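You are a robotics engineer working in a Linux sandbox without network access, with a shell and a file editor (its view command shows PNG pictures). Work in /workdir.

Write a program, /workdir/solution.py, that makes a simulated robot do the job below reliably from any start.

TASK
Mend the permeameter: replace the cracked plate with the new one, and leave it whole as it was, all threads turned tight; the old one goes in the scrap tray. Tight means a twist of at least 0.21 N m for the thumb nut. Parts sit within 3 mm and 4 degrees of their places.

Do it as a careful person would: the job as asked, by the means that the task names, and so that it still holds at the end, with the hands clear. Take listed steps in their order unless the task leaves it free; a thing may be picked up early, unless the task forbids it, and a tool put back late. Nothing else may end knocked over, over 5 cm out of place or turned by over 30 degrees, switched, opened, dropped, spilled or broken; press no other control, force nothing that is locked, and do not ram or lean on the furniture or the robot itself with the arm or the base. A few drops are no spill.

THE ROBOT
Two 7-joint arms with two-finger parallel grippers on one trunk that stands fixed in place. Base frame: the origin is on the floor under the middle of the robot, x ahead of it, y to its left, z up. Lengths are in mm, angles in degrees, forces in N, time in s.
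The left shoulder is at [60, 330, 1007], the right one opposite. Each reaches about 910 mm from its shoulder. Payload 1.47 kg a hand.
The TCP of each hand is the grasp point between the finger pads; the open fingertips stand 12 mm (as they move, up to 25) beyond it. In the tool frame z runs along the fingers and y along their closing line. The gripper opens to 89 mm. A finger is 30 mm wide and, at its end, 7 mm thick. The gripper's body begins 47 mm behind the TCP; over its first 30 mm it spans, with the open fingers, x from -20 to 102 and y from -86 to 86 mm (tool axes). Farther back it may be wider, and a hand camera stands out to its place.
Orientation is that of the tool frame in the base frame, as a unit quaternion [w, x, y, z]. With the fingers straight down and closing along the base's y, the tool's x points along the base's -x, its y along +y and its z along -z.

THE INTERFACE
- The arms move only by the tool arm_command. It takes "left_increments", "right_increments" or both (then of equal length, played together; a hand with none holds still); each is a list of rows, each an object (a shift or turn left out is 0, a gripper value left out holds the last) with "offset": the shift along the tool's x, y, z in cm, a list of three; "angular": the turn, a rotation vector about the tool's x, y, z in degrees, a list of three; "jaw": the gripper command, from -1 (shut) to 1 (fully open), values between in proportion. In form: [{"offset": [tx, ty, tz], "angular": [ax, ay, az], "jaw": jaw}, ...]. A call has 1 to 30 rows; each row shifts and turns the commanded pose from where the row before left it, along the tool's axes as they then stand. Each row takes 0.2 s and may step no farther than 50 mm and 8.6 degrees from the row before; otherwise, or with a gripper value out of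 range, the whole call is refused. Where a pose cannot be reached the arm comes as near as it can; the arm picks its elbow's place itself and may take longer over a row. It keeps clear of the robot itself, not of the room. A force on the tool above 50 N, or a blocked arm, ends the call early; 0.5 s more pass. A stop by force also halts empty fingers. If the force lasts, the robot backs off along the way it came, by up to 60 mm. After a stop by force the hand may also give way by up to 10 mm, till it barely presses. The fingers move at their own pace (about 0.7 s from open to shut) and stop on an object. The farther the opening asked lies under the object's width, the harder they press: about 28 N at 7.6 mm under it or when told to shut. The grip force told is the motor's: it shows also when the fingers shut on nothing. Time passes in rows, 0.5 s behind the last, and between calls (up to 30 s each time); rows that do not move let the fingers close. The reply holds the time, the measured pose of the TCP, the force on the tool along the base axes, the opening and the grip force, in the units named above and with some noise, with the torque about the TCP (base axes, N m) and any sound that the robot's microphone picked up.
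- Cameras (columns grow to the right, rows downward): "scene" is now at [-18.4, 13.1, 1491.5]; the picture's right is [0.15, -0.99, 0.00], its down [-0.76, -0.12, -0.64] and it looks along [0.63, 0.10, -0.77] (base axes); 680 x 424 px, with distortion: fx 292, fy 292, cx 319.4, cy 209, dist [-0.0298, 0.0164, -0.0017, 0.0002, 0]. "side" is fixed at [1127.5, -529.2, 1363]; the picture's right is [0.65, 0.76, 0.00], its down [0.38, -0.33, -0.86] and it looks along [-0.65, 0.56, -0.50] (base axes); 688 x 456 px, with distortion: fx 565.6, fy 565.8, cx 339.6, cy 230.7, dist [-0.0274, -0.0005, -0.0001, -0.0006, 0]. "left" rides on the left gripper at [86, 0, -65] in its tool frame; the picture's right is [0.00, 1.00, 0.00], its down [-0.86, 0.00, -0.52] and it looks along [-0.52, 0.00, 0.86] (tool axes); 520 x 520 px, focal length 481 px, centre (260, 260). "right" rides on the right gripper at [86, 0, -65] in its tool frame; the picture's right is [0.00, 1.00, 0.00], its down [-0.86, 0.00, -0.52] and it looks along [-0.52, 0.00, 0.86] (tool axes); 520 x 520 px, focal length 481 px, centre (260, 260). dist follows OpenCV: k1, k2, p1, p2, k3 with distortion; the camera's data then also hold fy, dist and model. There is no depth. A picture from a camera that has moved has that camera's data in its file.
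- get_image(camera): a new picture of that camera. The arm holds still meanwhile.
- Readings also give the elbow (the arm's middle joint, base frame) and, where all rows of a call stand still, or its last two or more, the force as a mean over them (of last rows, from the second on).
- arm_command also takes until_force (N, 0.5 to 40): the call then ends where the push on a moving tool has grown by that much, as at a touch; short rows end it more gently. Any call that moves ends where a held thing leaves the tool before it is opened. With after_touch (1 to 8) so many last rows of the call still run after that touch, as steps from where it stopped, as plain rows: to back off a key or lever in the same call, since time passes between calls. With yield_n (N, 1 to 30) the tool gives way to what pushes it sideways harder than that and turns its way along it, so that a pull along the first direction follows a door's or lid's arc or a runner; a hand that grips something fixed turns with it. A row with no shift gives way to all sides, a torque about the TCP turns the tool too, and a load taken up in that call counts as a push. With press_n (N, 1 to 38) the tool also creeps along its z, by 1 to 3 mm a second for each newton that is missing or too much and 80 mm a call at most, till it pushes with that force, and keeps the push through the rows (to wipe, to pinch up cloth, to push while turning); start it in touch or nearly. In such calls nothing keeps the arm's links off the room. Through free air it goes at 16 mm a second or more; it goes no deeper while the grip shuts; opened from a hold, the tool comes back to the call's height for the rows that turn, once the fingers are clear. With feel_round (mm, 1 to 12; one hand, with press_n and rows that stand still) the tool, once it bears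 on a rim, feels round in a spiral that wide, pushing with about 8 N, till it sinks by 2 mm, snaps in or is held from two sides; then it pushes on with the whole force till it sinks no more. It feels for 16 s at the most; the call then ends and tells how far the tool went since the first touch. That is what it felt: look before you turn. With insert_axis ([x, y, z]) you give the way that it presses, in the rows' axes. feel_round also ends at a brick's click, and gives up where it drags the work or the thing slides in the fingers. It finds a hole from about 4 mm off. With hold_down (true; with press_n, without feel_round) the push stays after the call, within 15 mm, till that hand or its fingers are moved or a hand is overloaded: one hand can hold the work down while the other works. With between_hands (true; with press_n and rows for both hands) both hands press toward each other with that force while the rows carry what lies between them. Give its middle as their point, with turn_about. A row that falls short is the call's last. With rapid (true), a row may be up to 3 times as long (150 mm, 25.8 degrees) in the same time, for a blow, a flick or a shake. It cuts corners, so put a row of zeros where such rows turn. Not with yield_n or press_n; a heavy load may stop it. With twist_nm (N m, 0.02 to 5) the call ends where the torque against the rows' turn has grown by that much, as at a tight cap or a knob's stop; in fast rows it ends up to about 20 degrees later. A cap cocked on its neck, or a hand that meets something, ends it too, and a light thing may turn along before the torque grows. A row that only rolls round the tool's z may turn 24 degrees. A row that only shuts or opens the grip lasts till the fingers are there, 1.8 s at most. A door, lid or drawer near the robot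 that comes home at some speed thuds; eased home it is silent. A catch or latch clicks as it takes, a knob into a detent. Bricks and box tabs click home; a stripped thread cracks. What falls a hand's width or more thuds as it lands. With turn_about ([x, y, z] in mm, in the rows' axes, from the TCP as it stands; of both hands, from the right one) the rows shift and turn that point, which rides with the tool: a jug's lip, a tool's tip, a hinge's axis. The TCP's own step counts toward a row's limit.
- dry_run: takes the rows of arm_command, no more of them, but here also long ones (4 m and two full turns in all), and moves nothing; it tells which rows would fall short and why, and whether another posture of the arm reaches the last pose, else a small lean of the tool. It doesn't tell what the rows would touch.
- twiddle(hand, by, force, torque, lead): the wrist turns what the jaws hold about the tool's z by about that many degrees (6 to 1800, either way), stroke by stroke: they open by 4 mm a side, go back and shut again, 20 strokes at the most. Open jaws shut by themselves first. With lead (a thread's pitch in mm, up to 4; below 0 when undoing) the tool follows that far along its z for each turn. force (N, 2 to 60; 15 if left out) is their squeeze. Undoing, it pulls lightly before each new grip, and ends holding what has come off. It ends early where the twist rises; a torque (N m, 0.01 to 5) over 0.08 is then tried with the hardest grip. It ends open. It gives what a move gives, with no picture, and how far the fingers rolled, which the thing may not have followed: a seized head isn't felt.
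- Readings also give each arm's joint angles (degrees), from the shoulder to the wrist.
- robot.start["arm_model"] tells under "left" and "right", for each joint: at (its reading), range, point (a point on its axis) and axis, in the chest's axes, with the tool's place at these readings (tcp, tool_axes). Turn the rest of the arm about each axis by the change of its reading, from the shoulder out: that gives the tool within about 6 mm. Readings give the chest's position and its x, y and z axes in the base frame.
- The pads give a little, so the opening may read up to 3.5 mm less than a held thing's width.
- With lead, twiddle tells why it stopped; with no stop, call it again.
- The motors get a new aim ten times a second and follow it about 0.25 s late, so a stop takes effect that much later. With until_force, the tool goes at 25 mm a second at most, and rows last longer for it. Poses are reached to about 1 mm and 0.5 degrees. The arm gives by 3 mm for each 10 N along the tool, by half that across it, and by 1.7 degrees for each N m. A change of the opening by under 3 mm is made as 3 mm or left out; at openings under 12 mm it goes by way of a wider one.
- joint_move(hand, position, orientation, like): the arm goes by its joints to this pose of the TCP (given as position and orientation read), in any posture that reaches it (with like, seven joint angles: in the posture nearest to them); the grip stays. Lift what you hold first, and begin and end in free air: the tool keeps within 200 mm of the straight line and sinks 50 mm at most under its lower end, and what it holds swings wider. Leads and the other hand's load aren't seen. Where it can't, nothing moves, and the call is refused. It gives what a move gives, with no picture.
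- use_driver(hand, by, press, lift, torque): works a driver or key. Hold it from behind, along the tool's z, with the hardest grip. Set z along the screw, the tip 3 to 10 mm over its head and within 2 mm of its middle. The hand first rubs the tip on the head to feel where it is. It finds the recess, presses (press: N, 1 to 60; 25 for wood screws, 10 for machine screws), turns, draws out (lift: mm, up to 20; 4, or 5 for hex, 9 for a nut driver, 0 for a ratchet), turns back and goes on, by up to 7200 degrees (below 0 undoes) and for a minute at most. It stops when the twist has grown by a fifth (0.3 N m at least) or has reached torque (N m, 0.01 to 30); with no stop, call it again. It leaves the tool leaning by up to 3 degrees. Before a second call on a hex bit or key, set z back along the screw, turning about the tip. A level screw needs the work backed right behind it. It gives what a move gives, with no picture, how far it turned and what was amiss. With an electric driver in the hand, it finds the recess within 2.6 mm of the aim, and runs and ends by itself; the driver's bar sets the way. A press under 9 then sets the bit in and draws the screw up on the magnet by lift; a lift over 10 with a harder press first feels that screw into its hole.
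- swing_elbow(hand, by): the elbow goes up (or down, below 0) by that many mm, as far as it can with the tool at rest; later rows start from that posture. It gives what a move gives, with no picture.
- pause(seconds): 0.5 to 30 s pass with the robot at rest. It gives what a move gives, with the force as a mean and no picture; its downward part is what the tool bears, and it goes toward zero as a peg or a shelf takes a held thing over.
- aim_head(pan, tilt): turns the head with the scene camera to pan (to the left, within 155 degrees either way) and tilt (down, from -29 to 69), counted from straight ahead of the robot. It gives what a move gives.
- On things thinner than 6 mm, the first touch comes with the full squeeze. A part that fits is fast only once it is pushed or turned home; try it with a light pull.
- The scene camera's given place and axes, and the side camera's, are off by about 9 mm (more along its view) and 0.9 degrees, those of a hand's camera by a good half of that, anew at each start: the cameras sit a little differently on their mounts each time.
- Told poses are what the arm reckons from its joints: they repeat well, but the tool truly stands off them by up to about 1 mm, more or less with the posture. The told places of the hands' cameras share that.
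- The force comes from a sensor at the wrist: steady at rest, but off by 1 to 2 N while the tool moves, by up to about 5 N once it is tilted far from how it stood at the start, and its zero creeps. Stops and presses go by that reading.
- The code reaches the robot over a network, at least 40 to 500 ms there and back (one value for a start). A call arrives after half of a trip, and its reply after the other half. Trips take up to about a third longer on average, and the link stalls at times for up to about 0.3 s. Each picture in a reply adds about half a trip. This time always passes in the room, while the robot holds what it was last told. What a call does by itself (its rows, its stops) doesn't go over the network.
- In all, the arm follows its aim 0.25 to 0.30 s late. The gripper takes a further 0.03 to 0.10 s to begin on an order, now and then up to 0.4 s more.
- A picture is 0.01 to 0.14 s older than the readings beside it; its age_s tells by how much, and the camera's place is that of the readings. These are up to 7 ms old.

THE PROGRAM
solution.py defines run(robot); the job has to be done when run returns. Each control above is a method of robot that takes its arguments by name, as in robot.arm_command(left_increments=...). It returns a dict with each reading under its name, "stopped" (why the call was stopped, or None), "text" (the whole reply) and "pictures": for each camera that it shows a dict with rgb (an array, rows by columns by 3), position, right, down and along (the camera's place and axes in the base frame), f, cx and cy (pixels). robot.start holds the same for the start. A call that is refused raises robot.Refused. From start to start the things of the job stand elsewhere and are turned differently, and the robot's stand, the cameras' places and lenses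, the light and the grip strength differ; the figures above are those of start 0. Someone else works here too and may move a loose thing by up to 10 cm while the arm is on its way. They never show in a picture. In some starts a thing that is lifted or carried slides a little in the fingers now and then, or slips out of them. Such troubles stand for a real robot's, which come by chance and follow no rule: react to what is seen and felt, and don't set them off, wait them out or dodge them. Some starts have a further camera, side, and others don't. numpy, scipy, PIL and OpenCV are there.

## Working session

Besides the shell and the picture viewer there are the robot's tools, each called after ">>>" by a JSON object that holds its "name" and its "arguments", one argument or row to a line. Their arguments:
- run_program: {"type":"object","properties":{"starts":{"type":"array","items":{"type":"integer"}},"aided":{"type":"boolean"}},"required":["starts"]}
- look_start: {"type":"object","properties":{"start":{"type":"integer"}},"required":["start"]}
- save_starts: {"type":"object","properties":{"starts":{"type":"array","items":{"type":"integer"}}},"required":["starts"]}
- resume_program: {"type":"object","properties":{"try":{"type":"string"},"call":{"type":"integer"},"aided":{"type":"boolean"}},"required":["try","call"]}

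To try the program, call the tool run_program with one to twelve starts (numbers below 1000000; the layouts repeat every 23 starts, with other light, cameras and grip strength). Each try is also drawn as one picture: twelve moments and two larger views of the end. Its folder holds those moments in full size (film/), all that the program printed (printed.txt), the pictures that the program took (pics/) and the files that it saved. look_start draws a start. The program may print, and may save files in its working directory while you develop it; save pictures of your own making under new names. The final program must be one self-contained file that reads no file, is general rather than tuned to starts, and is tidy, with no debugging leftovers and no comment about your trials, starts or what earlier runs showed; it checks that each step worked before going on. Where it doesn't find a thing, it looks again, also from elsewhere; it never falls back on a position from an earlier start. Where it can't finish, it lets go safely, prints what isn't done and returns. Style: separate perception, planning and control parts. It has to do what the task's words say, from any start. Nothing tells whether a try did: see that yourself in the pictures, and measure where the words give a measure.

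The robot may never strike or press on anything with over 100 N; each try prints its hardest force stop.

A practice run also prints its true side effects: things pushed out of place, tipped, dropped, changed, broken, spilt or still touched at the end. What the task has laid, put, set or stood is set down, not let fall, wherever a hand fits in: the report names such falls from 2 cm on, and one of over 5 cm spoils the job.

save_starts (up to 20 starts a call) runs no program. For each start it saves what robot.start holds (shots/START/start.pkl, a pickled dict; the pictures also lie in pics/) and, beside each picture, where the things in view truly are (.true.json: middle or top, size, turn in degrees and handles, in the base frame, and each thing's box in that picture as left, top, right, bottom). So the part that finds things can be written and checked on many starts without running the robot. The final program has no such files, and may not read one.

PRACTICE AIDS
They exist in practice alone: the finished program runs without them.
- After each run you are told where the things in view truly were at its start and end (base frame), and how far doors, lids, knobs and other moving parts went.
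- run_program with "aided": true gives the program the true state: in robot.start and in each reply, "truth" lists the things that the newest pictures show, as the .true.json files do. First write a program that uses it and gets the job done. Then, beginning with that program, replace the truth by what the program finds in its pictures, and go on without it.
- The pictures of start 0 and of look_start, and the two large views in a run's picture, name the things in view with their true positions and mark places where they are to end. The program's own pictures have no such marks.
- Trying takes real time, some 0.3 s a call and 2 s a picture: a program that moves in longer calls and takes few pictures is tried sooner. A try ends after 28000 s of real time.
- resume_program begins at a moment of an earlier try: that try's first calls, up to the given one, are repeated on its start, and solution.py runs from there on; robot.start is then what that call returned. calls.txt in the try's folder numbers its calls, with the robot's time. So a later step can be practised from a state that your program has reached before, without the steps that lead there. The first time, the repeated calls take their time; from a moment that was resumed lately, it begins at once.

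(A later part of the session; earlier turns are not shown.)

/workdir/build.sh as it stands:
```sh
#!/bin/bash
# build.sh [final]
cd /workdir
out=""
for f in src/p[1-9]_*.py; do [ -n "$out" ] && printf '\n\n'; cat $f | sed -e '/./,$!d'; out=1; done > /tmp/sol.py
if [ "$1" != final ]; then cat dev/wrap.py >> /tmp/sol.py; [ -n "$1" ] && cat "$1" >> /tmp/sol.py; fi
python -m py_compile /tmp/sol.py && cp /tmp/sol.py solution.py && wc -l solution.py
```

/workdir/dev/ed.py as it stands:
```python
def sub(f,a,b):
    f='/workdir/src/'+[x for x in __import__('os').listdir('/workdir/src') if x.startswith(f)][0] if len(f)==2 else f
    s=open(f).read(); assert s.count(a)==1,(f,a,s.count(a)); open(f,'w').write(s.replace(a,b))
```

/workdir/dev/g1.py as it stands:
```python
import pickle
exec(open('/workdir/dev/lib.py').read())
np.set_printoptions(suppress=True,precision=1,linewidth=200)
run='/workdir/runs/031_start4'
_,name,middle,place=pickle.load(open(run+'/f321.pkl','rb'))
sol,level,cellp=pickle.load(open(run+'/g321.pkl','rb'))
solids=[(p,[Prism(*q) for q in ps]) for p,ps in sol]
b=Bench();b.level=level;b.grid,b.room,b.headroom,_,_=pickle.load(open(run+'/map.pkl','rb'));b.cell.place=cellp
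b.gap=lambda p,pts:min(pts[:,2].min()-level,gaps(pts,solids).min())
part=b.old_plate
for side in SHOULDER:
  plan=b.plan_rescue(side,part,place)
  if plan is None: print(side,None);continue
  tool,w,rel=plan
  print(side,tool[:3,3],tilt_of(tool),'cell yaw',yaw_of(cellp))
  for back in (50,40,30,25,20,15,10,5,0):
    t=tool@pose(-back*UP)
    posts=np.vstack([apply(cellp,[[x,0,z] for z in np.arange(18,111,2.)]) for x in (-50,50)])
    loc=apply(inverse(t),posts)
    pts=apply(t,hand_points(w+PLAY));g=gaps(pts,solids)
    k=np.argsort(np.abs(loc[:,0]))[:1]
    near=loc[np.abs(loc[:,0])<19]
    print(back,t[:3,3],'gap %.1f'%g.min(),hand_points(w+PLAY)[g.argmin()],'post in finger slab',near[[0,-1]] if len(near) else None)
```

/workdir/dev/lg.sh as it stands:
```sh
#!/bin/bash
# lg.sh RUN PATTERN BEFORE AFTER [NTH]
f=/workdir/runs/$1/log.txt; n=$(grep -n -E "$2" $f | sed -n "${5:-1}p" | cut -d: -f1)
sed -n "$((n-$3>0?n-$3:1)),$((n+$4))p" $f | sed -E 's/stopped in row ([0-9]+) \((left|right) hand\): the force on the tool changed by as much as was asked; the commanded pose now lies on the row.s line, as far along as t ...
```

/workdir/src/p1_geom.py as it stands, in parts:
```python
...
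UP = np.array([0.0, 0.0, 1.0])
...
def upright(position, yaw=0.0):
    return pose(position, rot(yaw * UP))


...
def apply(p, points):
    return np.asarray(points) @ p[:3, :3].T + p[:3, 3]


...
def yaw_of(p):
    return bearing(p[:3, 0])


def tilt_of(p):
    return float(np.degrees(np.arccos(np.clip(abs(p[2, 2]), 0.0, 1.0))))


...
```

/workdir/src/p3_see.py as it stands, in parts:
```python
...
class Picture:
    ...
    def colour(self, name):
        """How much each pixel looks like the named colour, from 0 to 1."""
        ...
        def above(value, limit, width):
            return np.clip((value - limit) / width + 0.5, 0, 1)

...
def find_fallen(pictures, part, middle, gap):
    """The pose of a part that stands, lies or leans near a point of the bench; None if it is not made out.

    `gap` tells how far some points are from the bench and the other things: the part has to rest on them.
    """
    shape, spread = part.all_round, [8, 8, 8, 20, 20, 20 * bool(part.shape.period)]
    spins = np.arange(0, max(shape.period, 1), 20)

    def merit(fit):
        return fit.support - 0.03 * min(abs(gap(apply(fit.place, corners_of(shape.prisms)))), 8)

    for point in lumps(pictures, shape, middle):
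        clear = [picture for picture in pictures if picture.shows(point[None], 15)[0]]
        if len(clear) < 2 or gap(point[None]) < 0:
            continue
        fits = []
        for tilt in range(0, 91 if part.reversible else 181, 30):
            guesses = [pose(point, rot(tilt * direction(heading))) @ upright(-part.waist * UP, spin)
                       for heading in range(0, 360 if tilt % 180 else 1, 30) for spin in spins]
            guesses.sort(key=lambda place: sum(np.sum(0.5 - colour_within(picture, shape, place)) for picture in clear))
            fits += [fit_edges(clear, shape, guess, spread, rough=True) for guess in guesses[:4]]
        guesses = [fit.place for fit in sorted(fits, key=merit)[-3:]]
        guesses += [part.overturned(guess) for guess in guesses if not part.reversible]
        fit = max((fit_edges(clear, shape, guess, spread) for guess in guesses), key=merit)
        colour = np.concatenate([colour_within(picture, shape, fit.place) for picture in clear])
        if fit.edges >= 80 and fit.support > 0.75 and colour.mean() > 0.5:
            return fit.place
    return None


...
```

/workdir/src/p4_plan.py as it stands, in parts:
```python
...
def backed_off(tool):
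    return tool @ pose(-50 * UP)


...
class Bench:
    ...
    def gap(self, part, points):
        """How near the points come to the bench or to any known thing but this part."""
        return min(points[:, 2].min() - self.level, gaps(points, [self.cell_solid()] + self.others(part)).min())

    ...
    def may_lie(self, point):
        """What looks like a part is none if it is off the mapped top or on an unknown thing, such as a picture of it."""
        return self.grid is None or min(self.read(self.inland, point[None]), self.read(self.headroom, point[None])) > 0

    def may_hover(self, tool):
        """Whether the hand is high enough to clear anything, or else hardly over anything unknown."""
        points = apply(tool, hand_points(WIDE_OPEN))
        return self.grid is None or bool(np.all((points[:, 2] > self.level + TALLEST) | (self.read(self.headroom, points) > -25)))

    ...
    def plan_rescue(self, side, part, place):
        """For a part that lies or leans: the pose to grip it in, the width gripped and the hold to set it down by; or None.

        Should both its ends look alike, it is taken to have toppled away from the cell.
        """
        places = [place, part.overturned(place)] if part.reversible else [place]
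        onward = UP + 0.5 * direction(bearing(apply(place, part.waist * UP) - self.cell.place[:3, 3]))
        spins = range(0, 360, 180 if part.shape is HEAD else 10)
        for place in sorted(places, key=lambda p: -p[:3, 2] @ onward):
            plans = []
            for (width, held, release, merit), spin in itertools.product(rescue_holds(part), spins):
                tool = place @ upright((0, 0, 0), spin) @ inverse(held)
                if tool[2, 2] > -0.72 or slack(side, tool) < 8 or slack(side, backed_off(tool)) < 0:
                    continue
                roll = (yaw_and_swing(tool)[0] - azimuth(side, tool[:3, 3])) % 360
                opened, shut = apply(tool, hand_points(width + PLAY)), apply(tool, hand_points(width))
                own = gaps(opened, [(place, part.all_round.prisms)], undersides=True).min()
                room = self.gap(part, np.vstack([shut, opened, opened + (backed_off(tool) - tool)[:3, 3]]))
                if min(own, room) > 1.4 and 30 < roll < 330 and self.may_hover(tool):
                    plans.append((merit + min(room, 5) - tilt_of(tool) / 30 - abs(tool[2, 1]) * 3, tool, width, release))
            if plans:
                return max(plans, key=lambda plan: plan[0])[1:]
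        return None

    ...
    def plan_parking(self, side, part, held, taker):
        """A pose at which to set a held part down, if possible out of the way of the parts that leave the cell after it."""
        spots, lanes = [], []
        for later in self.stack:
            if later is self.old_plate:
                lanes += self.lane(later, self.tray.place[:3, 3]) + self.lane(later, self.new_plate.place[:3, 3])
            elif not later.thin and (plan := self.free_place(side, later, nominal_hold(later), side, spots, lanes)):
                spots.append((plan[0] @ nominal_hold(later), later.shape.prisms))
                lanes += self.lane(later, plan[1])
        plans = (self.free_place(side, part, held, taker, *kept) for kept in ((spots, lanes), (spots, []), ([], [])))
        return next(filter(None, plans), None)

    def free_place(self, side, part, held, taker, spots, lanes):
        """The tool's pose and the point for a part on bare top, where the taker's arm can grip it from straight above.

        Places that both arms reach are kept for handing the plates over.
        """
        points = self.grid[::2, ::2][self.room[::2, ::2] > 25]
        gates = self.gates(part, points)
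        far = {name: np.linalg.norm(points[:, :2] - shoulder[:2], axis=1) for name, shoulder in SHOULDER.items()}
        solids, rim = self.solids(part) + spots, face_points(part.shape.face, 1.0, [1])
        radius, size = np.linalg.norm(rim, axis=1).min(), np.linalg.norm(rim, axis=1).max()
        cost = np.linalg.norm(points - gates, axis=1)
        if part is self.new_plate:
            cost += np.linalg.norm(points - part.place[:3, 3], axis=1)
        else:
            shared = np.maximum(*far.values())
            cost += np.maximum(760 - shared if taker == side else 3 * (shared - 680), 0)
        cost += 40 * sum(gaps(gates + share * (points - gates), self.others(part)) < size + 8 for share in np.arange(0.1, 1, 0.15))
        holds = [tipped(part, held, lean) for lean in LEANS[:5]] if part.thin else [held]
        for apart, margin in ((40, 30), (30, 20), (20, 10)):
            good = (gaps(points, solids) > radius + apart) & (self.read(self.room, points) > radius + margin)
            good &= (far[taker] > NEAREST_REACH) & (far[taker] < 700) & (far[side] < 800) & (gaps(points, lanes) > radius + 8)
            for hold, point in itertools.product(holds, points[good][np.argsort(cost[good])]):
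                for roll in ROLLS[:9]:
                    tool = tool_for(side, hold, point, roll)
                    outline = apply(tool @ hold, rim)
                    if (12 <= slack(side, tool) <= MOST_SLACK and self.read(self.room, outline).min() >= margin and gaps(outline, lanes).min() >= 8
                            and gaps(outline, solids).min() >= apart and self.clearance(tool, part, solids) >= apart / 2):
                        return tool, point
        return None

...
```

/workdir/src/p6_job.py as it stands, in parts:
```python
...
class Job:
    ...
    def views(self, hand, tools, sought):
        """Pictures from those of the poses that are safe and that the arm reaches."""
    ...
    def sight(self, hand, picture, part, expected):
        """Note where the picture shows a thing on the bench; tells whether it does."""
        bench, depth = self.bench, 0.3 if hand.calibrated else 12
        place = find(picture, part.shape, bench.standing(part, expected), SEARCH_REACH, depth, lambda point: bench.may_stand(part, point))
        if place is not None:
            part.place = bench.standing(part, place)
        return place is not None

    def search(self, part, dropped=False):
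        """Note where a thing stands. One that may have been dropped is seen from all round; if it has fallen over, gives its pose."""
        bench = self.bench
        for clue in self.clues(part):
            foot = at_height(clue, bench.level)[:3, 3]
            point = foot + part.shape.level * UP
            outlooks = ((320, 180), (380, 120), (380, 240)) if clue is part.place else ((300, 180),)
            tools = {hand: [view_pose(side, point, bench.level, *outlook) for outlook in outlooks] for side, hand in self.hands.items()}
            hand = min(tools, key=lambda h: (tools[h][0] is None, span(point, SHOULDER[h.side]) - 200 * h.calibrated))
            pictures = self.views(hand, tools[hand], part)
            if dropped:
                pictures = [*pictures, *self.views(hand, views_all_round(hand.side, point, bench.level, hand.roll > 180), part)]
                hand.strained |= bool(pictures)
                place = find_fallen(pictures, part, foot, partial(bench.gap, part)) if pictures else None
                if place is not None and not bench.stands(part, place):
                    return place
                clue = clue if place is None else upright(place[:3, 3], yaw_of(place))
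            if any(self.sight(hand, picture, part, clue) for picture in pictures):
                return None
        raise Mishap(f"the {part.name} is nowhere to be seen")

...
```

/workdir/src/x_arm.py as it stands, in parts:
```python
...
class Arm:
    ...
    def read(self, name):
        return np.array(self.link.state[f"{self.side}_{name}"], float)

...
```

```bash
cd /workdir; python - <<'E'
exec(open('/workdir/dev/ed.py').read())
sub('p4','''                room = self.gap(part, np.vstack([shut, opened, opened + (backed_off(tool) - tool)[:3, 3]]))
                if min(own, room) > 1.4 and 30 < roll < 330 and self.may_hover(tool):
                    plans.append((merit + min(room, 5) - tilt_of(tool) / 30 - abs(tool[2, 1]) * 3, tool, width, release))
''','''                if own < 1.4 or not 30 < roll < 330 or not self.may_hover(tool):
                    continue
                swept = [opened + share * (backed_off(tool) - tool)[:3, 3] for share in np.linspace(0, 1, 11)]
                room = self.gap(part, np.vstack([shut, *swept]))
                if room > 1.4:
                    plans.append((merit + min(room, 5) - tilt_of(tool) / 30 - abs(tool[2, 1]) * 3, tool, width, release))
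''')
sub('p3','''        if fit.edges >= 80 and fit.support > 0.75 and colour.mean() > 0.5:
''','''        if fit.edges >= 80 and fit.support > 0.75 and colour.mean() > 0.5 and gap(apply(fit.place, [part.waist * UP])) > 0:
''')
sub('p6','''            pictures = self.views(hand, tools[hand], part)
            if dropped:''','''            pictures, doubtful = self.views(hand, tools[hand], part), False
            if dropped:''')
sub('p6','''                clue = clue if place is None else upright(place[:3, 3], yaw_of(place))
            if any(self.sight(hand, picture, part, clue) for picture in pictures):
                return None''','''                clue, doubtful = (clue, True) if place is None else (upright(place[:3, 3], yaw_of(place)), False)
            if any(self.sight(hand, picture, part, clue) and (not doubtful or bench.may_lie(part.place[:3, 3])) for picture in pictures):
                return None''')
sub('p4','''        plans = (self.free_place(side, part, held, taker, *kept) for kept in ((spots, lanes), (spots, []), ([], [])))
''','''        wishes = ((spots, lanes), (spots, []), ([], []), ([], [], 790))
        plans = (self.free_place(side, part, held, taker, *wish) for wish in wishes)
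''')
sub('p4','''    def free_place(self, side, part, held, taker, spots, lanes):
        """The tool's pose and the point for a part on bare top, where the taker's arm can grip it from straight above.

        Places that both arms reach are kept for handing the plates over.
''','''    def free_place(self, side, part, held, taker, spots, lanes, farthest=700):
        """The tool's pose and the point for a part on bare top, no farther than that from the taker's shoulder.

        Places that both arms reach are kept for handing the plates over.
''')
sub('p4','(far[taker] < 700)','(far[taker] < farthest)')
E
time python dev/g1.py; grep -n "find_fallen\|plan_rescue\|#####" runs/031_start4/log.txt | sed -n 8,24p | cut -c1-200
```

```text
left None
right [670.   13.9 796.1] 14.939122615924118 cell yaw 51.133725721562726
50 [675.7   2.4 844.4] gap 29.8 [-15.   40.5  19.9] post in finger slab None
40 [674.5   4.7 834.7] gap 20.1 [-15.   40.5  19.9] post in finger slab None
30 [673.4   7.  825.1] gap 12.0 [-15.   33.5  19.9] post in finger slab None
25 [672.8   8.1 820.2] gap 7.2 [-15.   33.5  19.9] post in finger slab None
20 [672.2   9.3 815.4] gap 6.4 [-15.   33.5  19.9] post in finger slab None
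15 [671.7  10.4 810.6] gap 5.5 [-15.   33.5  19.9] post in finger slab None
10 [671.1  11.6 805.8] gap 4.6 [-15.   33.5  19.9] post in finger slab None
5 [670.5  12.8 800.9] gap 3.8 [-15.   33.5  19.9] post in finger slab None
0 [670.   13.9 796.1] gap 3.9 [-15.   33.5  19.9] post in finger slab None
166:##### 574s   dropped on purpose
194:##### 614s take off the soil ring
212:##### 638s   dropped on purpose
244:      find_fallen #194 (8 pictures, 6 s): brass soil ring at [674.4  12.1 744.4] tilt 10 ERR [-100.6  133.1  -15.6] ttilt 180
245:##### 672s   the soil ring has fallen over
246:      plan_rescue left None
247:      plan_rescue left None
248:      plan_rescue right None
249:##### 672s   the soil ring lies where no hand can grip it
282:      find_fallen #224 (8 pictures, 10 s): brass soil ring NONE truth [([775.0, -121.0, 760.0], 180)] middle [722.1  63.4 739.4]
314:      find_fallen #247 (6 pictures, 2 s): brass soil ring NONE truth [([775.0, -121.0, 760.0], 180)] middle [665.   20.  739.4]
341:      find_fallen #267 (6 pictures, 5 s): brass soil ring at [ 775.  -121.5  759.4] tilt 0 ERR [-0.  -0.5 -0.6] ttilt 180
343:##### 805s put the cracked plate in the scrap tray
373:##### 860s   dropped on purpose
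405:      find_fallen #321 (8 pictures, 3 s): cracked plate at [674.1  27.5 777.5] tilt 26 ERR [ 0.1 -0.5 -0.5] ttilt 27
406:##### 894s   the cracked plate has fallen over
407:      plan_rescue left None
real	0m16.160s
user	0m13.239s
sys	0m3.118s
```

```bash
cd /workdir; ./build.sh
```

```text
1957 solution.py
```

>>> {"name": "run_program", "arguments": {
  "starts": [127,128,129,130,131,132,133,134,135,136,137,138]
}}

```text
start 127: the program ran to its end; ended at 1636 s after 548 calls; force stops 0; side effects: none; picture: runs/032_start127/film.png
truly, at the start (base frame, mm): cell base middle [645.0, 203.0, 795.0], turned -125.0 degrees; new plate middle [759.0, 1.0, 744.0], turned 113.0 degrees; brass soil ring middle [650.0, 212.0, 791.0], turned -125.0 degrees; cell head middle [650.0, 212.0, 832.0], turned -125.0 degrees; thumb nut middle [679.0, 253.0, 841.0], turned -125.0 degrees; thumb nut middle [622.0, 170.0, 841.0], turned -125.0 degrees; cracked plate middle [650.0, 211.0, 766.0], turned -125.0 degrees; scrap top [760.0, -170.0, 744.0], turned -90.0 degrees
truly, at the end (base frame, mm): cell base middle [639.0, 207.0, 795.0], turned -132.0 degrees; new plate middle [645.0, 214.0, 766.0], turned -167.0 degrees; brass soil ring middle [645.0, 213.0, 791.0], turned -132.0 degrees; cell head middle [646.0, 214.0, 832.0], turned -132.0 degrees; thumb nut middle [678.0, 252.0, 841.0], turned 171.0 degrees; thumb nut middle [612.0, 177.0, 841.0], turned 86.0 degrees; cracked plate middle [761.0, -170.0, 748.0], turned 127.0 degrees; scrap top [760.0, -170.0, 744.0], turned -90.0 degrees
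1636s The permeameter is mended.
calls 548 sim 1635.8 real 1449

start 128: the program ran to its end; ended at 1049 s after 405 calls; force stops 0; side effects: none; picture: runs/032_start128/film.png
truly, at the start (base frame, mm): cell base middle [662.0, 151.0, 795.0], turned -101.0 degrees; new plate middle [605.0, -35.0, 744.0], turned -70.0 degrees; brass soil ring middle [664.0, 161.0, 791.0], turned -101.0 degrees; cell head middle [664.0, 161.0, 832.0], turned -101.0 degrees; thumb nut middle [674.0, 210.0, 841.0], turned -101.0 degrees; thumb nut middle [654.0, 112.0, 841.0], turned -101.0 degrees; cracked plate middle [664.0, 161.0, 766.0], turned -101.0 degrees; scrap top [760.0, -170.0, 744.0], turned -90.0 degrees
truly, at the end (base frame, mm): cell base middle [662.0, 151.0, 795.0], turned -101.0 degrees; new plate middle [605.0, -35.0, 744.0], turned -70.0 degrees; brass soil ring middle [568.0, 248.0, 760.0], turned 31.0 degrees; cell head middle [569.0, 385.0, 761.0], turned 66.0 degrees; thumb nut middle [545.0, 80.0, 748.0], turned 152.0 degrees; thumb nut middle [690.0, 306.0, 748.0], turned 114.0 degrees; cracked plate middle [760.0, -172.0, 748.0], turned -86.0 degrees; scrap top [760.0, -170.0, 744.0], turned -90.0 degrees
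486s   the thumb nut slipped out of the fingers
751s   a pose was out of reach
808s   a pose was out of reach
867s   a pose was out of reach
927s   a pose was out of reach
986s   a pose was out of reach
1043s   a pose was out of reach
1049s Not done: put on the new plate; put on the soil ring; put on the head; put on the thumb nut; put on the thumb nut; tighten the thumb nuts
calls 405 sim 1048.7 real 890

start 129: the program ran to its end; ended at 1452 s after 508 calls; force stops 0; side effects: none; picture: runs/032_start129/film.png
truly, at the start (base frame, mm): cell base middle [621.0, 198.0, 795.0], turned -125.0 degrees; new plate middle [806.0, 264.0, 744.0], turned 171.0 degrees; brass soil ring middle [627.0, 206.0, 791.0], turned -125.0 degrees; cell head middle [627.0, 206.0, 832.0], turned -125.0 degrees; thumb nut middle [656.0, 247.0, 841.0], turned -125.0 degrees; thumb nut middle [598.0, 165.0, 841.0], turned -125.0 degrees; cracked plate middle [627.0, 206.0, 766.0], turned -125.0 degrees; scrap top [661.0, -59.0, 744.0], turned 133.0 degrees
truly, at the end (base frame, mm): cell base middle [620.0, 197.0, 795.0], turned -127.0 degrees; new plate middle [626.0, 205.0, 766.0], turned -151.0 degrees; brass soil ring middle [626.0, 206.0, 791.0], turned -106.0 degrees; cell head middle [625.0, 206.0, 832.0], turned -127.0 degrees; thumb nut middle [656.0, 246.0, 841.0], turned -140.0 degrees; thumb nut middle [596.0, 165.0, 841.0], turned -152.0 degrees; cracked plate middle [660.0, -60.0, 748.0], turned -174.0 degrees; scrap top [661.0, -59.0, 744.0], turned 133.0 degrees
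1452s The permeameter is mended.
calls 508 sim 1452.2 real 1352

start 130: the program ran to its end; ended at 1574 s after 575 calls; force stops 0; side effects: none; picture: runs/032_start130/film.png
truly, at the start (base frame, mm): cell base middle [667.0, 200.0, 795.0], turned -111.0 degrees; new plate middle [727.0, -3.0, 744.0], turned 6.0 degrees; brass soil ring middle [671.0, 209.0, 791.0], turned -111.0 degrees; cell head middle [671.0, 209.0, 832.0], turned -111.0 degrees; thumb nut middle [689.0, 256.0, 841.0], turned -111.0 degrees; thumb nut middle [653.0, 162.0, 841.0], turned -111.0 degrees; cracked plate middle [671.0, 209.0, 766.0], turned -111.0 degrees; scrap top [760.0, -170.0, 744.0], turned -90.0 degrees
truly, at the end (base frame, mm): cell base middle [666.0, 202.0, 795.0], turned -117.0 degrees; new plate middle [671.0, 211.0, 766.0], turned 96.0 degrees; brass soil ring middle [670.0, 211.0, 791.0], turned -117.0 degrees; cell head middle [670.0, 211.0, 832.0], turned -117.0 degrees; thumb nut middle [693.0, 255.0, 841.0], turned 165.0 degrees; thumb nut middle [648.0, 166.0, 841.0], turned -137.0 degrees; cracked plate middle [761.0, -169.0, 748.0], turned 127.0 degrees; scrap top [760.0, -170.0, 744.0], turned -90.0 degrees
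1574s The permeameter is mended.
calls 575 sim 1573.7 real 1459

start 131: the program ran to its end; ended at 1705 s after 567 calls; force stops 0; side effects: none; picture: runs/032_start131/film.png
truly, at the start (base frame, mm): cell base middle [660.0, 118.0, 795.0], turned -70.0 degrees; new plate middle [778.0, -33.0, 744.0], turned 70.0 degrees; brass soil ring middle [657.0, 128.0, 791.0], turned -70.0 degrees; cell head middle [657.0, 128.0, 832.0], turned -70.0 degrees; thumb nut middle [640.0, 175.0, 841.0], turned -70.0 degrees; thumb nut middle [674.0, 81.0, 841.0], turned -70.0 degrees; cracked plate middle [657.0, 128.0, 766.0], turned -70.0 degrees; scrap top [760.0, -170.0, 744.0], turned -90.0 degrees; scrap tray middle [760.0, -170.0, 754.0], turned -90.0 degrees
truly, at the end (base frame, mm): cell base middle [659.0, 118.0, 795.0], turned -73.0 degrees; new plate middle [657.0, 129.0, 766.0], turned 25.0 degrees; brass soil ring middle [657.0, 128.0, 791.0], turned -152.0 degrees; cell head middle [656.0, 128.0, 832.0], turned -72.0 degrees; thumb nut middle [641.0, 176.0, 841.0], turned 106.0 degrees; thumb nut middle [671.0, 80.0, 841.0], turned -12.0 degrees; cracked plate middle [762.0, -168.0, 748.0], turned -46.0 degrees; scrap top [760.0, -170.0, 744.0], turned -90.0 degrees
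544s   the head slipped out of the fingers
620s   the soil ring slipped out of the fingers
1704s The permeameter is mended.
calls 567 sim 1704.5 real 1520

start 132: the program ran to its end; ended at 1560 s after 489 calls; force stops 0; side effects: none; picture: runs/032_start132/film.png
truly, at the start (base frame, mm): cell base middle [663.0, 168.0, 795.0], turned -100.0 degrees; new plate middle [552.0, 24.0, 744.0], turned -60.0 degrees; brass soil ring middle [665.0, 178.0, 791.0], turned -100.0 degrees; cell head middle [665.0, 178.0, 832.0], turned -100.0 degrees; thumb nut middle [673.0, 227.0, 841.0], turned -100.0 degrees; thumb nut middle [656.0, 129.0, 841.0], turned -100.0 degrees; cracked plate middle [665.0, 178.0, 766.0], turned -100.0 degrees; scrap top [760.0, -120.0, 744.0], turned -90.0 degrees
truly, at the end (base frame, mm): cell base middle [662.0, 168.0, 795.0], turned -100.0 degrees; new plate middle [665.0, 179.0, 766.0], turned -129.0 degrees; brass soil ring middle [664.0, 178.0, 791.0], turned -101.0 degrees; cell head middle [664.0, 178.0, 832.0], turned -100.0 degrees; thumb nut middle [673.0, 227.0, 841.0], turned 139.0 degrees; thumb nut middle [655.0, 129.0, 841.0], turned -4.0 degrees; cracked plate middle [760.0, -119.0, 748.0], turned -9.0 degrees; scrap top [760.0, -120.0, 744.0], turned -90.0 degrees
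1560s The permeameter is mended.
calls 489 sim 1559.5 real 1417

start 133: the program ran to its end; ended at 1199 s after 402 calls; force stops 0; side effects: none; picture: runs/032_start133/film.png
truly, at the start (base frame, mm): cell base middle [736.0, 129.0, 795.0], turned -103.0 degrees; new plate middle [534.0, -155.0, 744.0], turned -50.0 degrees; brass soil ring middle [739.0, 139.0, 791.0], turned -103.0 degrees; cell head middle [739.0, 139.0, 832.0], turned -103.0 degrees; thumb nut middle [750.0, 188.0, 841.0], turned -103.0 degrees; thumb nut middle [727.0, 91.0, 841.0], turned -103.0 degrees; cracked plate middle [739.0, 139.0, 766.0], turned -103.0 degrees; scrap top [698.0, -149.0, 744.0], turned 29.0 degrees; scrap tray middle [698.0, -149.0, 754.0], turned 29.0 degrees
truly, at the end (base frame, mm): cell base middle [736.0, 129.0, 795.0], turned -103.0 degrees; new plate middle [534.0, -155.0, 744.0], turned -50.0 degrees; brass soil ring middle [602.0, 203.0, 760.0], turned 27.0 degrees; cell head middle [658.0, 308.0, 761.0], turned -1.0 degrees; thumb nut middle [555.0, 50.0, 748.0], turned 151.0 degrees; thumb nut middle [579.0, 122.0, 748.0], turned 98.0 degrees; cracked plate middle [696.0, -150.0, 748.0], turned -88.0 degrees; scrap top [698.0, -149.0, 744.0], turned 29.0 degrees
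566s   the head slipped out of the fingers
836s   a pose was out of reach
906s   a pose was out of reach
977s   a pose was out of reach
1049s   a pose was out of reach
1122s   a pose was out of reach
1193s   a pose was out of reach
1199s Not done: put on the new plate; put on the soil ring; put on the head; put on the thumb nut; put on the thumb nut; tighten the thumb nuts
calls 402 sim 1199.0 real 966

start 134: the program ran to its end; ended at 1606 s after 543 calls; force stops 0; side effects: none; picture: runs/032_start134/film.png
truly, at the start (base frame, mm): cell base middle [705.0, 144.0, 795.0], turned -75.0 degrees; new plate middle [690.0, -45.0, 744.0], turned 75.0 degrees; brass soil ring middle [703.0, 154.0, 791.0], turned -75.0 degrees; cell head middle [703.0, 154.0, 832.0], turned -75.0 degrees; thumb nut middle [689.0, 202.0, 841.0], turned -75.0 degrees; thumb nut middle [716.0, 106.0, 841.0], turned -75.0 degrees; cracked plate middle [703.0, 154.0, 766.0], turned -75.0 degrees; scrap top [760.0, -170.0, 744.0], turned -90.0 degrees; scrap tray middle [760.0, -170.0, 754.0], turned -90.0 degrees
truly, at the end (base frame, mm): cell base middle [705.0, 144.0, 795.0], turned -75.0 degrees; new plate middle [703.0, 154.0, 766.0], turned 36.0 degrees; brass soil ring middle [703.0, 154.0, 791.0], turned 25.0 degrees; cell head middle [703.0, 154.0, 832.0], turned -75.0 degrees; thumb nut middle [689.0, 202.0, 841.0], turned 54.0 degrees; thumb nut middle [716.0, 106.0, 841.0], turned 80.0 degrees; cracked plate middle [762.0, -169.0, 748.0], turned -29.0 degrees; scrap top [760.0, -170.0, 744.0], turned -90.0 degrees
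1606s The permeameter is mended.
calls 543 sim 1606.3 real 1445

start 135: the program ran to its end; ended at 1493 s after 531 calls; force stops 0; side effects: none; picture: runs/032_start135/film.png
truly, at the start (base frame, mm): cell base middle [697.0, 124.0, 795.0], turned -130.0 degrees; new plate middle [601.0, -20.0, 744.0], turned -171.0 degrees; brass soil ring middle [703.0, 132.0, 791.0], turned -130.0 degrees; cell head middle [703.0, 132.0, 832.0], turned -130.0 degrees; thumb nut middle [735.0, 170.0, 841.0], turned -130.0 degrees; thumb nut middle [671.0, 94.0, 841.0], turned -130.0 degrees; cracked plate middle [703.0, 132.0, 766.0], turned -130.0 degrees; scrap top [820.0, -78.0, 744.0], turned 37.0 degrees
truly, at the end (base frame, mm): cell base middle [697.0, 125.0, 795.0], turned -130.0 degrees; new plate middle [704.0, 132.0, 766.0], turned -88.0 degrees; brass soil ring middle [703.0, 132.0, 791.0], turned 110.0 degrees; cell head middle [704.0, 133.0, 832.0], turned -130.0 degrees; thumb nut middle [735.0, 171.0, 841.0], turned -134.0 degrees; thumb nut middle [671.0, 94.0, 841.0], turned 159.0 degrees; cracked plate middle [819.0, -77.0, 748.0], turned 99.0 degrees; scrap top [820.0, -78.0, 744.0], turned 37.0 degrees
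1492s The permeameter is mended.
calls 531 sim 1492.5 real 1320

start 136: the program ran to its end; ended at 1644 s after 500 calls; force stops 0; side effects: none; picture: runs/032_start136/film.png
truly, at the start (base frame, mm): cell base middle [689.0, 173.0, 795.0], turned -42.0 degrees; new plate middle [558.0, -102.0, 744.0], turned -107.0 degrees; brass soil ring middle [681.0, 180.0, 791.0], turned -42.0 degrees; cell head middle [681.0, 180.0, 832.0], turned -42.0 degrees; thumb nut middle [644.0, 214.0, 841.0], turned -42.0 degrees; thumb nut middle [718.0, 146.0, 841.0], turned -42.0 degrees; cracked plate middle [681.0, 180.0, 766.0], turned -42.0 degrees; scrap top [760.0, -170.0, 744.0], turned -90.0 degrees; scrap tray middle [760.0, -170.0, 754.0], turned -90.0 degrees
truly, at the end (base frame, mm): cell base middle [688.0, 174.0, 795.0], turned -46.0 degrees; new plate middle [682.0, 181.0, 766.0], turned -111.0 degrees; brass soil ring middle [682.0, 181.0, 791.0], turned 53.0 degrees; cell head middle [682.0, 180.0, 832.0], turned -46.0 degrees; thumb nut middle [647.0, 217.0, 841.0], turned 17.0 degrees; thumb nut middle [716.0, 145.0, 841.0], turned 109.0 degrees; cracked plate middle [762.0, -169.0, 748.0], turned -69.0 degrees; scrap top [760.0, -170.0, 744.0], turned -90.0 degrees
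1644s The permeameter is mended.
calls 500 sim 1643.6 real 1468

start 137: the program ran to its end; ended at 1460 s after 469 calls; force stops 0; side effects: none; picture: runs/032_start137/film.png
truly, at the start (base frame, mm): cell base middle [712.0, 155.0, 795.0], turned -68.0 degrees; new plate middle [549.0, 59.0, 744.0], turned -99.0 degrees; brass soil ring middle [708.0, 164.0, 791.0], turned -68.0 degrees; cell head middle [708.0, 164.0, 832.0], turned -68.0 degrees; thumb nut middle [690.0, 210.0, 841.0], turned -68.0 degrees; thumb nut middle [727.0, 118.0, 841.0], turned -68.0 degrees; cracked plate middle [708.0, 164.0, 766.0], turned -68.0 degrees; scrap top [634.0, -137.0, 744.0], turned 79.0 degrees; scrap tray middle [634.0, -137.0, 754.0], turned 79.0 degrees
truly, at the end (base frame, mm): cell base middle [711.0, 155.0, 795.0], turned -69.0 degrees; new plate middle [708.0, 164.0, 766.0], turned -139.0 degrees; brass soil ring middle [708.0, 164.0, 791.0], turned 31.0 degrees; cell head middle [708.0, 164.0, 832.0], turned -69.0 degrees; thumb nut middle [690.0, 211.0, 841.0], turned 83.0 degrees; thumb nut middle [725.0, 117.0, 841.0], turned 71.0 degrees; cracked plate middle [632.0, -136.0, 748.0], turned -39.0 degrees; scrap top [634.0, -137.0, 744.0], turned 79.0 degrees
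1460s The permeameter is mended.
calls 469 sim 1459.5 real 1308

start 138: the program ran to its end; ended at 1542 s after 542 calls; force stops 0; side effects: none; picture: runs/032_start138/film.png
truly, at the start (base frame, mm): cell base middle [598.0, -42.0, 795.0], turned 43.0 degrees; new plate middle [600.0, 135.0, 744.0], turned -49.0 degrees; brass soil ring middle [591.0, -49.0, 791.0], turned 43.0 degrees; cell head middle [591.0, -49.0, 832.0], turned 43.0 degrees; thumb nut middle [554.0, -83.0, 841.0], turned 43.0 degrees; thumb nut middle [627.0, -14.0, 841.0], turned 43.0 degrees; cracked plate middle [591.0, -49.0, 766.0], turned 43.0 degrees; scrap top [804.0, 101.0, 744.0], turned -1.0 degrees; cell leaflet middle [582.0, 397.0, 873.0], turned -7.0 degrees
truly, at the end (base frame, mm): cell base middle [598.0, -42.0, 795.0], turned 43.0 degrees; new plate middle [591.0, -49.0, 766.0], turned -47.0 degrees; brass soil ring middle [591.0, -49.0, 791.0], turned 44.0 degrees; cell head middle [591.0, -49.0, 832.0], turned 42.0 degrees; thumb nut middle [554.0, -83.0, 841.0], turned 19.0 degrees; thumb nut middle [628.0, -15.0, 841.0], turned -42.0 degrees; cracked plate middle [805.0, 101.0, 748.0], turned 31.0 degrees; scrap top [804.0, 101.0, 744.0], turned -1.0 degrees; cell leaflet middle [582.0, 397.0, 873.0], turned -7.0 degrees
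545s   the head slipped out of the fingers
1542s The permeameter is mended.
calls 542 sim 1542.2 real 1382
```

```bash
cd /workdir; W=330 dev/lg.sh 032_start128 "a pose was out of reach" 22 14 1
```

```text
211 726s r 27rows u3.5 p[ 760.8 -170.7 768. ] F[ 0.7 -0.8 0.8] Mz 0.00 w 53.2 g 28 J 30,72,-42,-14 TOUCH 16 [feel<touch_down<put_down<scrap]
213 728s r jaw p[ 760.9 -170.6 768. ] F[ 0.8 -0.6 0.3] Mz 0.00 w 67.2 g 0 J 30,72,-42,-14 [jaws<let_go<put_down<scrap]
214 730s r 7rows p[ 759.2 -171.7 817.5] F[ 0.8 -0.1 -0.1] Mz 0.01 w 67.2 g 0 J 30,68,-43,-13 [follow<move<put_down<scrap]
215 732s r 5rows p[ 759.4 -171.5 910.1] F[ 0.7 -0.3 -0.2] Mz 0.01 w 67.2 g 0 J 28,62,-43,-11 [follow<move<rise<put_down]
216 733s r 3rows p[ 783.9 -165.7 989.5] F[ 0.8 -0.7 0. ] Mz 0.02 w 67.2 g 0 J 29,56,-43,-12 [follow<move<hover<views]
 find #218: scrap at [ 760.2 -170.1 739.5] yaw 90.0 tilt 0.0 sup 1.00/94 pur 0.97 
219 736s r 1rows p[ 788.4 -164.5 970.9] F[ 0.8 -0.8 -0.1] Mz 0.03 w 67.2 g 0 J 27,58,-42,-11 [follow<move<hover<views]
 find #221: cracked plate at [ 761.1 -171.2 743.4] yaw -167.3 tilt 0.0 sup 0.91/32 pur 1.00 
##### 738s put on the new plate
222 742s r 19rows p[ 330.2 -431.2 1119.2] F[ 1.1 -0.5 -0.2] Mz 0.00 w 67.2 g 0 J 45,-52,-36,24 [follow<move<hover<rest]
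223 746s l 16rows p[664.2 160.8 911.3] F[-0.2 0.8 0.5] Mz 0.01 w 67.2 g 0 J 162,-45,-128,-67 [follow<move<hover<over_seat]
224 747s l jaw p[664.2 161.2 911.2] F[-0.1 -0.1 0.5] Mz 0.02 w 67.2 g 0 J 162,-45,-128,-67 [jaws<over_seat<put_on]
 find_cell #226: cell at [664.3 160.8 739.4] yaw 78.5 tilt 0.0 sup 0.98/252 pur 1.00 
227 749s l jaw p[664.2 161.2 911.3] F[-0.2 -0.1 0.6] Mz 0.01 w 67.2 g 0 J 162,-45,-128,-67 [jaws<pick<fetch<put_on]
228 751s l 9rows p[620.9 -14.8 912.4] F[-0.4 -0.2 0.2] Mz 0.01 w 67.2 g 0 J 175,-71,-93,16 JOINTS [175.4, -71.3, -92.9, 62.4, -71.7, 96.0, 16.2] 0.0 right_joint angles: [45.2, -51.5, -35.6, 121.1, -27.6, 102.7, 23.6] right_elbow: [-60.9, -495.1, 1222.9] left joints allow a turn about the tool's z of: [190.0, -160.0] chest positi
##### 751s a pose was out of reach
229 752s l 6rows p[622.3 -12.9 918.2] F[-0.3 0. 0.3] Mz 0.01 w 67.2 g 0 J 176,-71,-93,16 JOINTS [175.7, -70.7, -92.9, 61.5, -71.3, 96.5, 16.2] 0.0 right_joint angles: [45.1, -51.5, -35.6, 121.1, -27.6, 102.7, 23.6] right_elbow: [-62.1, -495.0, 1222.9] left joints allow a turn about the tool's z of: [190.0, -160.0] chest position
230 757s l 19rows p[ 331.2 430.6 1117.2] F[-0.1 -0.1 0.3] Mz 0.01 w 67.2 g 0 J 77,-72,-38,74 [follow<move<hover<rest]
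231 762s r 19rows p[676.9 -9.7 960.8] F[ 0.6 -0.5 -0.2] Mz -0.01 w 67.2 g 0 J 42,56,-39,-10 [follow<move<hover<views]
234 765s r 8rows p[ 696.7 -106.3 1010.6] F[ 0.7 -0.1 -0.1] Mz -0.01 w 67.2 g 0 J 38,52,-49,39 [follow<move<hover<views]
237 770s r 15rows p[ 607.8 63.7 1011.9] F[ 1. -0.5 0.7] Mz 0.01 w 67.2 g 0 J 49,47,-32,-60 [follow<move<hover<views]
240 773s r 9rows p[605.7 -2.6 913.5] F[ 0.5 -0.2 0.9] Mz 0.00 w 67.2 g 0 J 41,42,-20,-137 [follow<move<hover<views]
```

```bash
cd /workdir; W=330 dev/lg.sh 032_start133 "a pose was out of reach" 12 8 1; grep -h "out of reach" runs/032_start133/log.txt | grep JOINTS | cut -c1-900 | head -3
```

```text
 find #218: cracked plate at [ 695.9 -147.6 743.8] yaw 155.8 tilt 0.0 sup 0.94/32 pur 1.00 
##### 817s put on the new plate
219 823s r 18rows p[ 328.7 -428.6 1120.1] F[-0.2 -0.6 -0.6] Mz 0.02 w 67.1 g 0 J 111,44,-151,-37 [follow<move<hover<rest]
220 828s l 19rows p[736.8 140.7 910.2] F[ 0.4 0.3 -0.1] Mz 0.01 w 66.7 g 0 J 175,-75,-92,-69 [follow<move<hover<over_seat]
221 830s l jaw p[736.5 139.5 910.6] F[0.3 0. 0. ] Mz 0.02 w 66.7 g 0 J 175,-75,-92,-69 [jaws<over_seat<put_on]
 find_cell #223: cell at [737.7 137.6 739.8] yaw 76.8 tilt 0.0 sup 0.96/250 pur 1.00 
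224 833s l jaw p[736.5 139.5 910.5] F[0.3 0. 0. ] Mz 0.02 w 66.7 g 0 J 175,-75,-92,-69 [jaws<pick<fetch<put_on]
225 836s l 12rows p[650.5 11.6 911. ] F[ 0.2 -0.2 0.1] Mz 0.02 w 66.7 g 0 J 175,-74,-91,-24 JOINTS [175.3, -73.5, -90.7, 57.6, -75.9, 97.8, -24.4] 0.0 right_joint angles: [110.7, 44.0, -151.1, 122.1, 19.8, 97.8, -36.7] right_elbow: [23.1, -162.0, 1249.9] left joints allow a turn about the tool's z of: [150.0, -200.0] chest posit
##### 836s a pose was out of reach
226 837s l 7rows p[650.6 13.3 921.2] F[ 0.3 -0.1 0.1] Mz 0.01 w 66.7 g 0 J 176,-73,-90,-25 JOINTS [175.6, -72.7, -90.4, 56.6, -75.5, 98.7, -24.9] 0.0 right_joint angles: [110.7, 44.0, -151.1, 122.1, 19.8, 97.8, -36.7] right_elbow: [23.1, -162.0, 1249.9] left joints allow a turn about the tool's z of: [150.0, -200.0] chest positi
227 842s l 19rows p[ 327. 429.2 1117.1] F[ 0.3 -0.2 0. ] Mz 0.00 w 66.7 g 0 J 82,-76,-36,38 [follow<move<hover<rest]
228 847s r 15rows p[ 607.5 -129.5 958.7] F[-0.9 -1.1 -0.2] Mz 0.03 w 67.1 g 0 J 68,41,-68,-22 [follow<move<hover<views]
231 852s r 8rows p[ 618.2 -228.1 1009.3] F[-0.5 -0.8 -0.2] Mz 0.02 w 67.5 g 0 J 64,43,-80,25 [follow<move<hover<views]
```

```bash
cd /workdir; grep -h "JOINTS\|joint_move\|#####" runs/032_start128/log.txt | cut -c1-230 | sed -n 1,40p; grep -h "JOINTS" runs/032_start128/log.txt | head -1
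```

```text
##### 0s find the cell, the new plate and the scrap tray
##### 53s slide the cell within reach
##### 53s take off the thumb nut
##### 272s take off the thumb nut
##### 486s   the thumb nut slipped out of the fingers
##### 517s take off the head
116 530s l joint_move {'position': [330.0, 430.0, 1120.0], 'like': [84.8, -45.2, -43.0, 114.4, -29.6, 100.4, 0.0], 'orientation': [0.0, 0.9843141675104813, 0.17642454375213246, 0.0]} p[ 330.   429.5 1119.8] F[ 0.1 -0.2  0.4] Mz 0.
##### 573s take off the soil ring
##### 610s put the cracked plate in the scrap tray
150 614s l 15rows  p[705.  -76.3 970.9] F[ 0.1 -0.1  0.5] Mz 0.02 w 67.2 g 0 J 175,-71,-92,36  JOINTS [175.4, -71.4, -92.5, 62.5, -83.1, 71.3, 36.3] .0 right_joint angles: [40.6, -49.0, -33.9, 121.4, -25.3, 101.1, -88.2] right_elb
151 615s l 4rows  p[704.1 -74.8 976.8] F[-0.9 -0.3  0.1] Mz 0.05 w 67.2 g 0 J 175,-71,-92,37  JOINTS [175.2, -70.9, -92.4, 62.7, -82.8, 71.7, 36.7] .1 right_joint angles: [40.6, -49.0, -33.9, 121.4, -25.3, 101.1, -88.2] right_elbo
152 618s l joint_move {'position': [330.0, 430.0, 1120.0], 'like': [84.8, -45.2, -43.0, 114.4, -29.6, 100.4, 0.0], 'orientation': [0.0, 0.9843141675104813, 0.17642454375213246, 0.0]} p[ 329.8  429.7 1119.7] F[-0.2  0.   0.1] Mz 0.
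##### 738s put on the new plate
228 751s l 9rows  p[620.9 -14.8 912.4] F[-0.4 -0.2  0.2] Mz 0.01 w 67.2 g 0 J 175,-71,-93,16  JOINTS [175.4, -71.3, -92.9, 62.4, -71.7, 96.0, 16.2] 0.0 right_joint angles: [45.2, -51.5, -35.6, 121.1, -27.6, 102.7, 23.6] right_elbo
##### 751s   a pose was out of reach
229 752s l 6rows  p[622.3 -12.9 918.2] F[-0.3  0.   0.3] Mz 0.01 w 67.2 g 0 J 176,-71,-93,16  JOINTS [175.7, -70.7, -92.9, 61.5, -71.3, 96.5, 16.2] 0.0 right_joint angles: [45.1, -51.5, -35.6, 121.1, -27.6, 102.7, 23.6] right_elbo
256 795s r joint_move {'position': [330.0, -430.0, 1120.0], 'like': [82.6, -17.3, -48.6, 112.0, -13.1, 79.8, 0.0], 'orientation': [0.0, 0.9843141675104813, -0.17642454375213257, 0.0]} p[ 330.1 -430.3 1120.1] F[0.8 0.  0.3] Mz 0.01
263 808s l 9rows  p[607.6 -27.6 909.6] F[ 0.4  0.7 -0.2] Mz 0.02 w 67.2 g 0 J 176,-71,-93,26  JOINTS [175.6, -70.8, -93.3, 64.9, -71.2, 95.1, 25.7] s: [17.5, -40.2, -23.2, 122.5, -14.9, 95.2, 118.3] right_elbow: [-79.1, -396.0, 12
##### 808s   a pose was out of reach
264 809s l 7rows  p[606.3 -27.7 917.3] F[-0.2  0.1  0.5] Mz 0.02 w 67.2 g 0 J 176,-70,-93,25  JOINTS [175.6, -70.3, -92.8, 64.7, -70.9, 95.6, 25.2] 0.0 right_joint angles: [17.5, -40.2, -23.2, 122.5, -14.9, 95.2, 118.3] right_elbo
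291 853s r joint_move {'position': [330.0, -430.0, 1120.0], 'like': [82.6, -17.3, -48.6, 112.0, -13.1, 79.8, 0.0], 'orientation': [0.0, 0.9843141675104813, -0.17642454375213257, 0.0]} p[ 329.9 -430.  1120.3] F[ 1.  -0.3  0. ] Mz 0
298 867s l 9rows  p[607.1 -26.4 910.8] F[-0.3 -0.2  0.2] Mz 0.02 w 67.2 g 0 J 175,-72,-91,25  JOINTS [175.2, -72.3, -90.6, 65.2, -73.7, 96.6, 24.6] 0.1 right_joint angles: [15.2, -39.6, -22.1, 122.6, -13.8, 94.9, 127.3] right_elbo
##### 867s   a pose was out of reach
299 868s l 7rows  p[607.5 -24.9 923. ] F[ 0.3  0.4 -0.2] Mz 0.01 w 67.2 g 0 J 176,-71,-90,24  JOINTS [175.5, -71.4, -90.2, 64.0, -73.0, 97.6, 24.1] 0.0 right_joint angles: [15.2, -39.6, -22.1, 122.6, -13.8, 94.9, 127.3] right_elbo
326 913s r joint_move {'position': [330.0, -430.0, 1120.0], 'like': [82.6, -17.3, -48.6, 112.0, -13.1, 79.8, 0.0], 'orientation': [0.0, 0.9843141675104813, -0.17642454375213257, 0.0]} p[ 329.7 -429.7 1120.2] F[ 0.9 -0.2 -0.1] Mz 0
333 927s l 9rows  p[608.4 -24.7 912.3] F[ 0.  -0.2  0.3] Mz 0.02 w 67.2 g 0 J 175,-72,-90,24  JOINTS [174.9, -72.3, -90.4, 65.1, -73.5, 96.6, 24.0] 0.0 right_joint angles: [14.9, -39.7, -21.8, 122.7, -13.8, 94.7, 128.0] right_elbo
##### 927s   a pose was out of reach
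334 928s l 6rows  p[608.2 -24.7 923.9] F[ 0.  -0.2  0.1] Mz 0.03 w 67.2 g 0 J 176,-71,-90,24  JOINTS [175.5, -71.4, -90.1, 63.8, -73.0, 97.6, 23.6] 0.1 right_joint angles: [14.9, -39.7, -21.8, 122.7, -13.8, 94.7, 128.0] right_elbo
361 972s r joint_move {'position': [330.0, -430.0, 1120.0], 'like': [82.6, -17.3, -48.6, 112.0, -13.1, 79.8, 0.0], 'orientation': [0.0, 0.9843141675104813, -0.17642454375213257, 0.0]} p[ 330.2 -429.5 1119.7] F[ 1.2 -0.3 -0.2] Mz -
368 986s l 9rows  p[608.8 -25.  910.7] F[ 0.2 -1.3 -0.5] Mz 0.03 w 67.2 g 0 J 175,-72,-91,25  JOINTS [175.2, -72.2, -90.8, 65.2, -73.9, 96.6, 24.7] ht_joint angles: [15.3, -39.7, -22.1, 122.7, -13.9, 94.8, 128.3] right_elbow: [-79
##### 986s   a pose was out of reach
369 987s l 7rows  p[608.5 -24.1 916.5] F[-0.4  0.   0.3] Mz 0.03 w 67.2 g 0 J 175,-72,-90,24  JOINTS [175.0, -71.8, -90.4, 65.1, -73.7, 96.9, 24.3] 0.0 right_joint angles: [15.3, -39.7, -22.1, 122.7, -13.9, 94.8, 128.3] right_elbo
396 1030s r joint_move {'position': [330.0, -430.0, 1120.0], 'like': [82.6, -17.3, -48.6, 112.0, -13.1, 79.8, 0.0], 'orientation': [0.0, 0.9843141675104813, -0.17642454375213257, 0.0]} p[ 329.5 -430.  1120.3] F[ 0.6 -0.4  0.1] Mz 
403 1043s l 9rows  p[608.3 -24.5 910.3] F[-0.8 -1.   0. ] Mz 0.03 w 67.2 g 0 J 175,-74,-89,25  JOINTS [175.2, -73.5, -89.0, 64.7, -75.2, 97.8, 24.6]  angles: [15.6, -39.6, -22.2, 122.5, -14.0, 94.9, 127.6] right_elbow: [-77.9, -38
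##### 1043s   a pose was out of reach
404 1044s l 7rows  p[608.9 -23.5 917.2] F[-0.2 -0.2  0.3] Mz 0.02 w 67.2 g 0 J 175,-73,-89,24  JOINTS [175.2, -73.0, -88.7, 64.3, -74.9, 98.2, 24.2] 0.1 right_joint angles: [15.6, -39.6, -22.2, 122.5, -14.0, 95.0, 127.6] right_elb
##### 1049s Not done: put on the new plate; put on the soil ring; put on the head; put on the thumb nut; put on the thumb nut; tighten the thumb nuts
116 530s l joint_move {'position': [330.0, 430.0, 1120.0], 'like': [84.8, -45.2, -43.0, 114.4, -29.6, 100.4, 0.0], 'orientation': [0.0, 0.9843141675104813, 0.17642454375213246, 0.0]} p[ 330.   429.5 1119.8] F[ 0.1 -0.2  0.4] Mz 0.01 w 43.2 g 0 J 47,-52,-36,36  JOINTS [47.1, -52.1, -35.9, 120.8, -28.5, 103.8, 36.1] 0.06, 0.01] right_grip_width: 88.8 right_gripper_force: 0.1 right_joint angles: [40.7, -49.1, -34.0, 121.4, -25.4, 101.1, -88.1] right_elbow: [-67.1, -478.0, 1232.1] chest position: [0.1, 0.0, 1006.9] chest axes: [[1.0, 0.0001, 0.0], [-0.0001, 1.0, 0.0], [0.0, 0.0, 1.0]] head pan, tilt: [-0.1, 48.0] [unwind<hover<over_seat<inspect]
```

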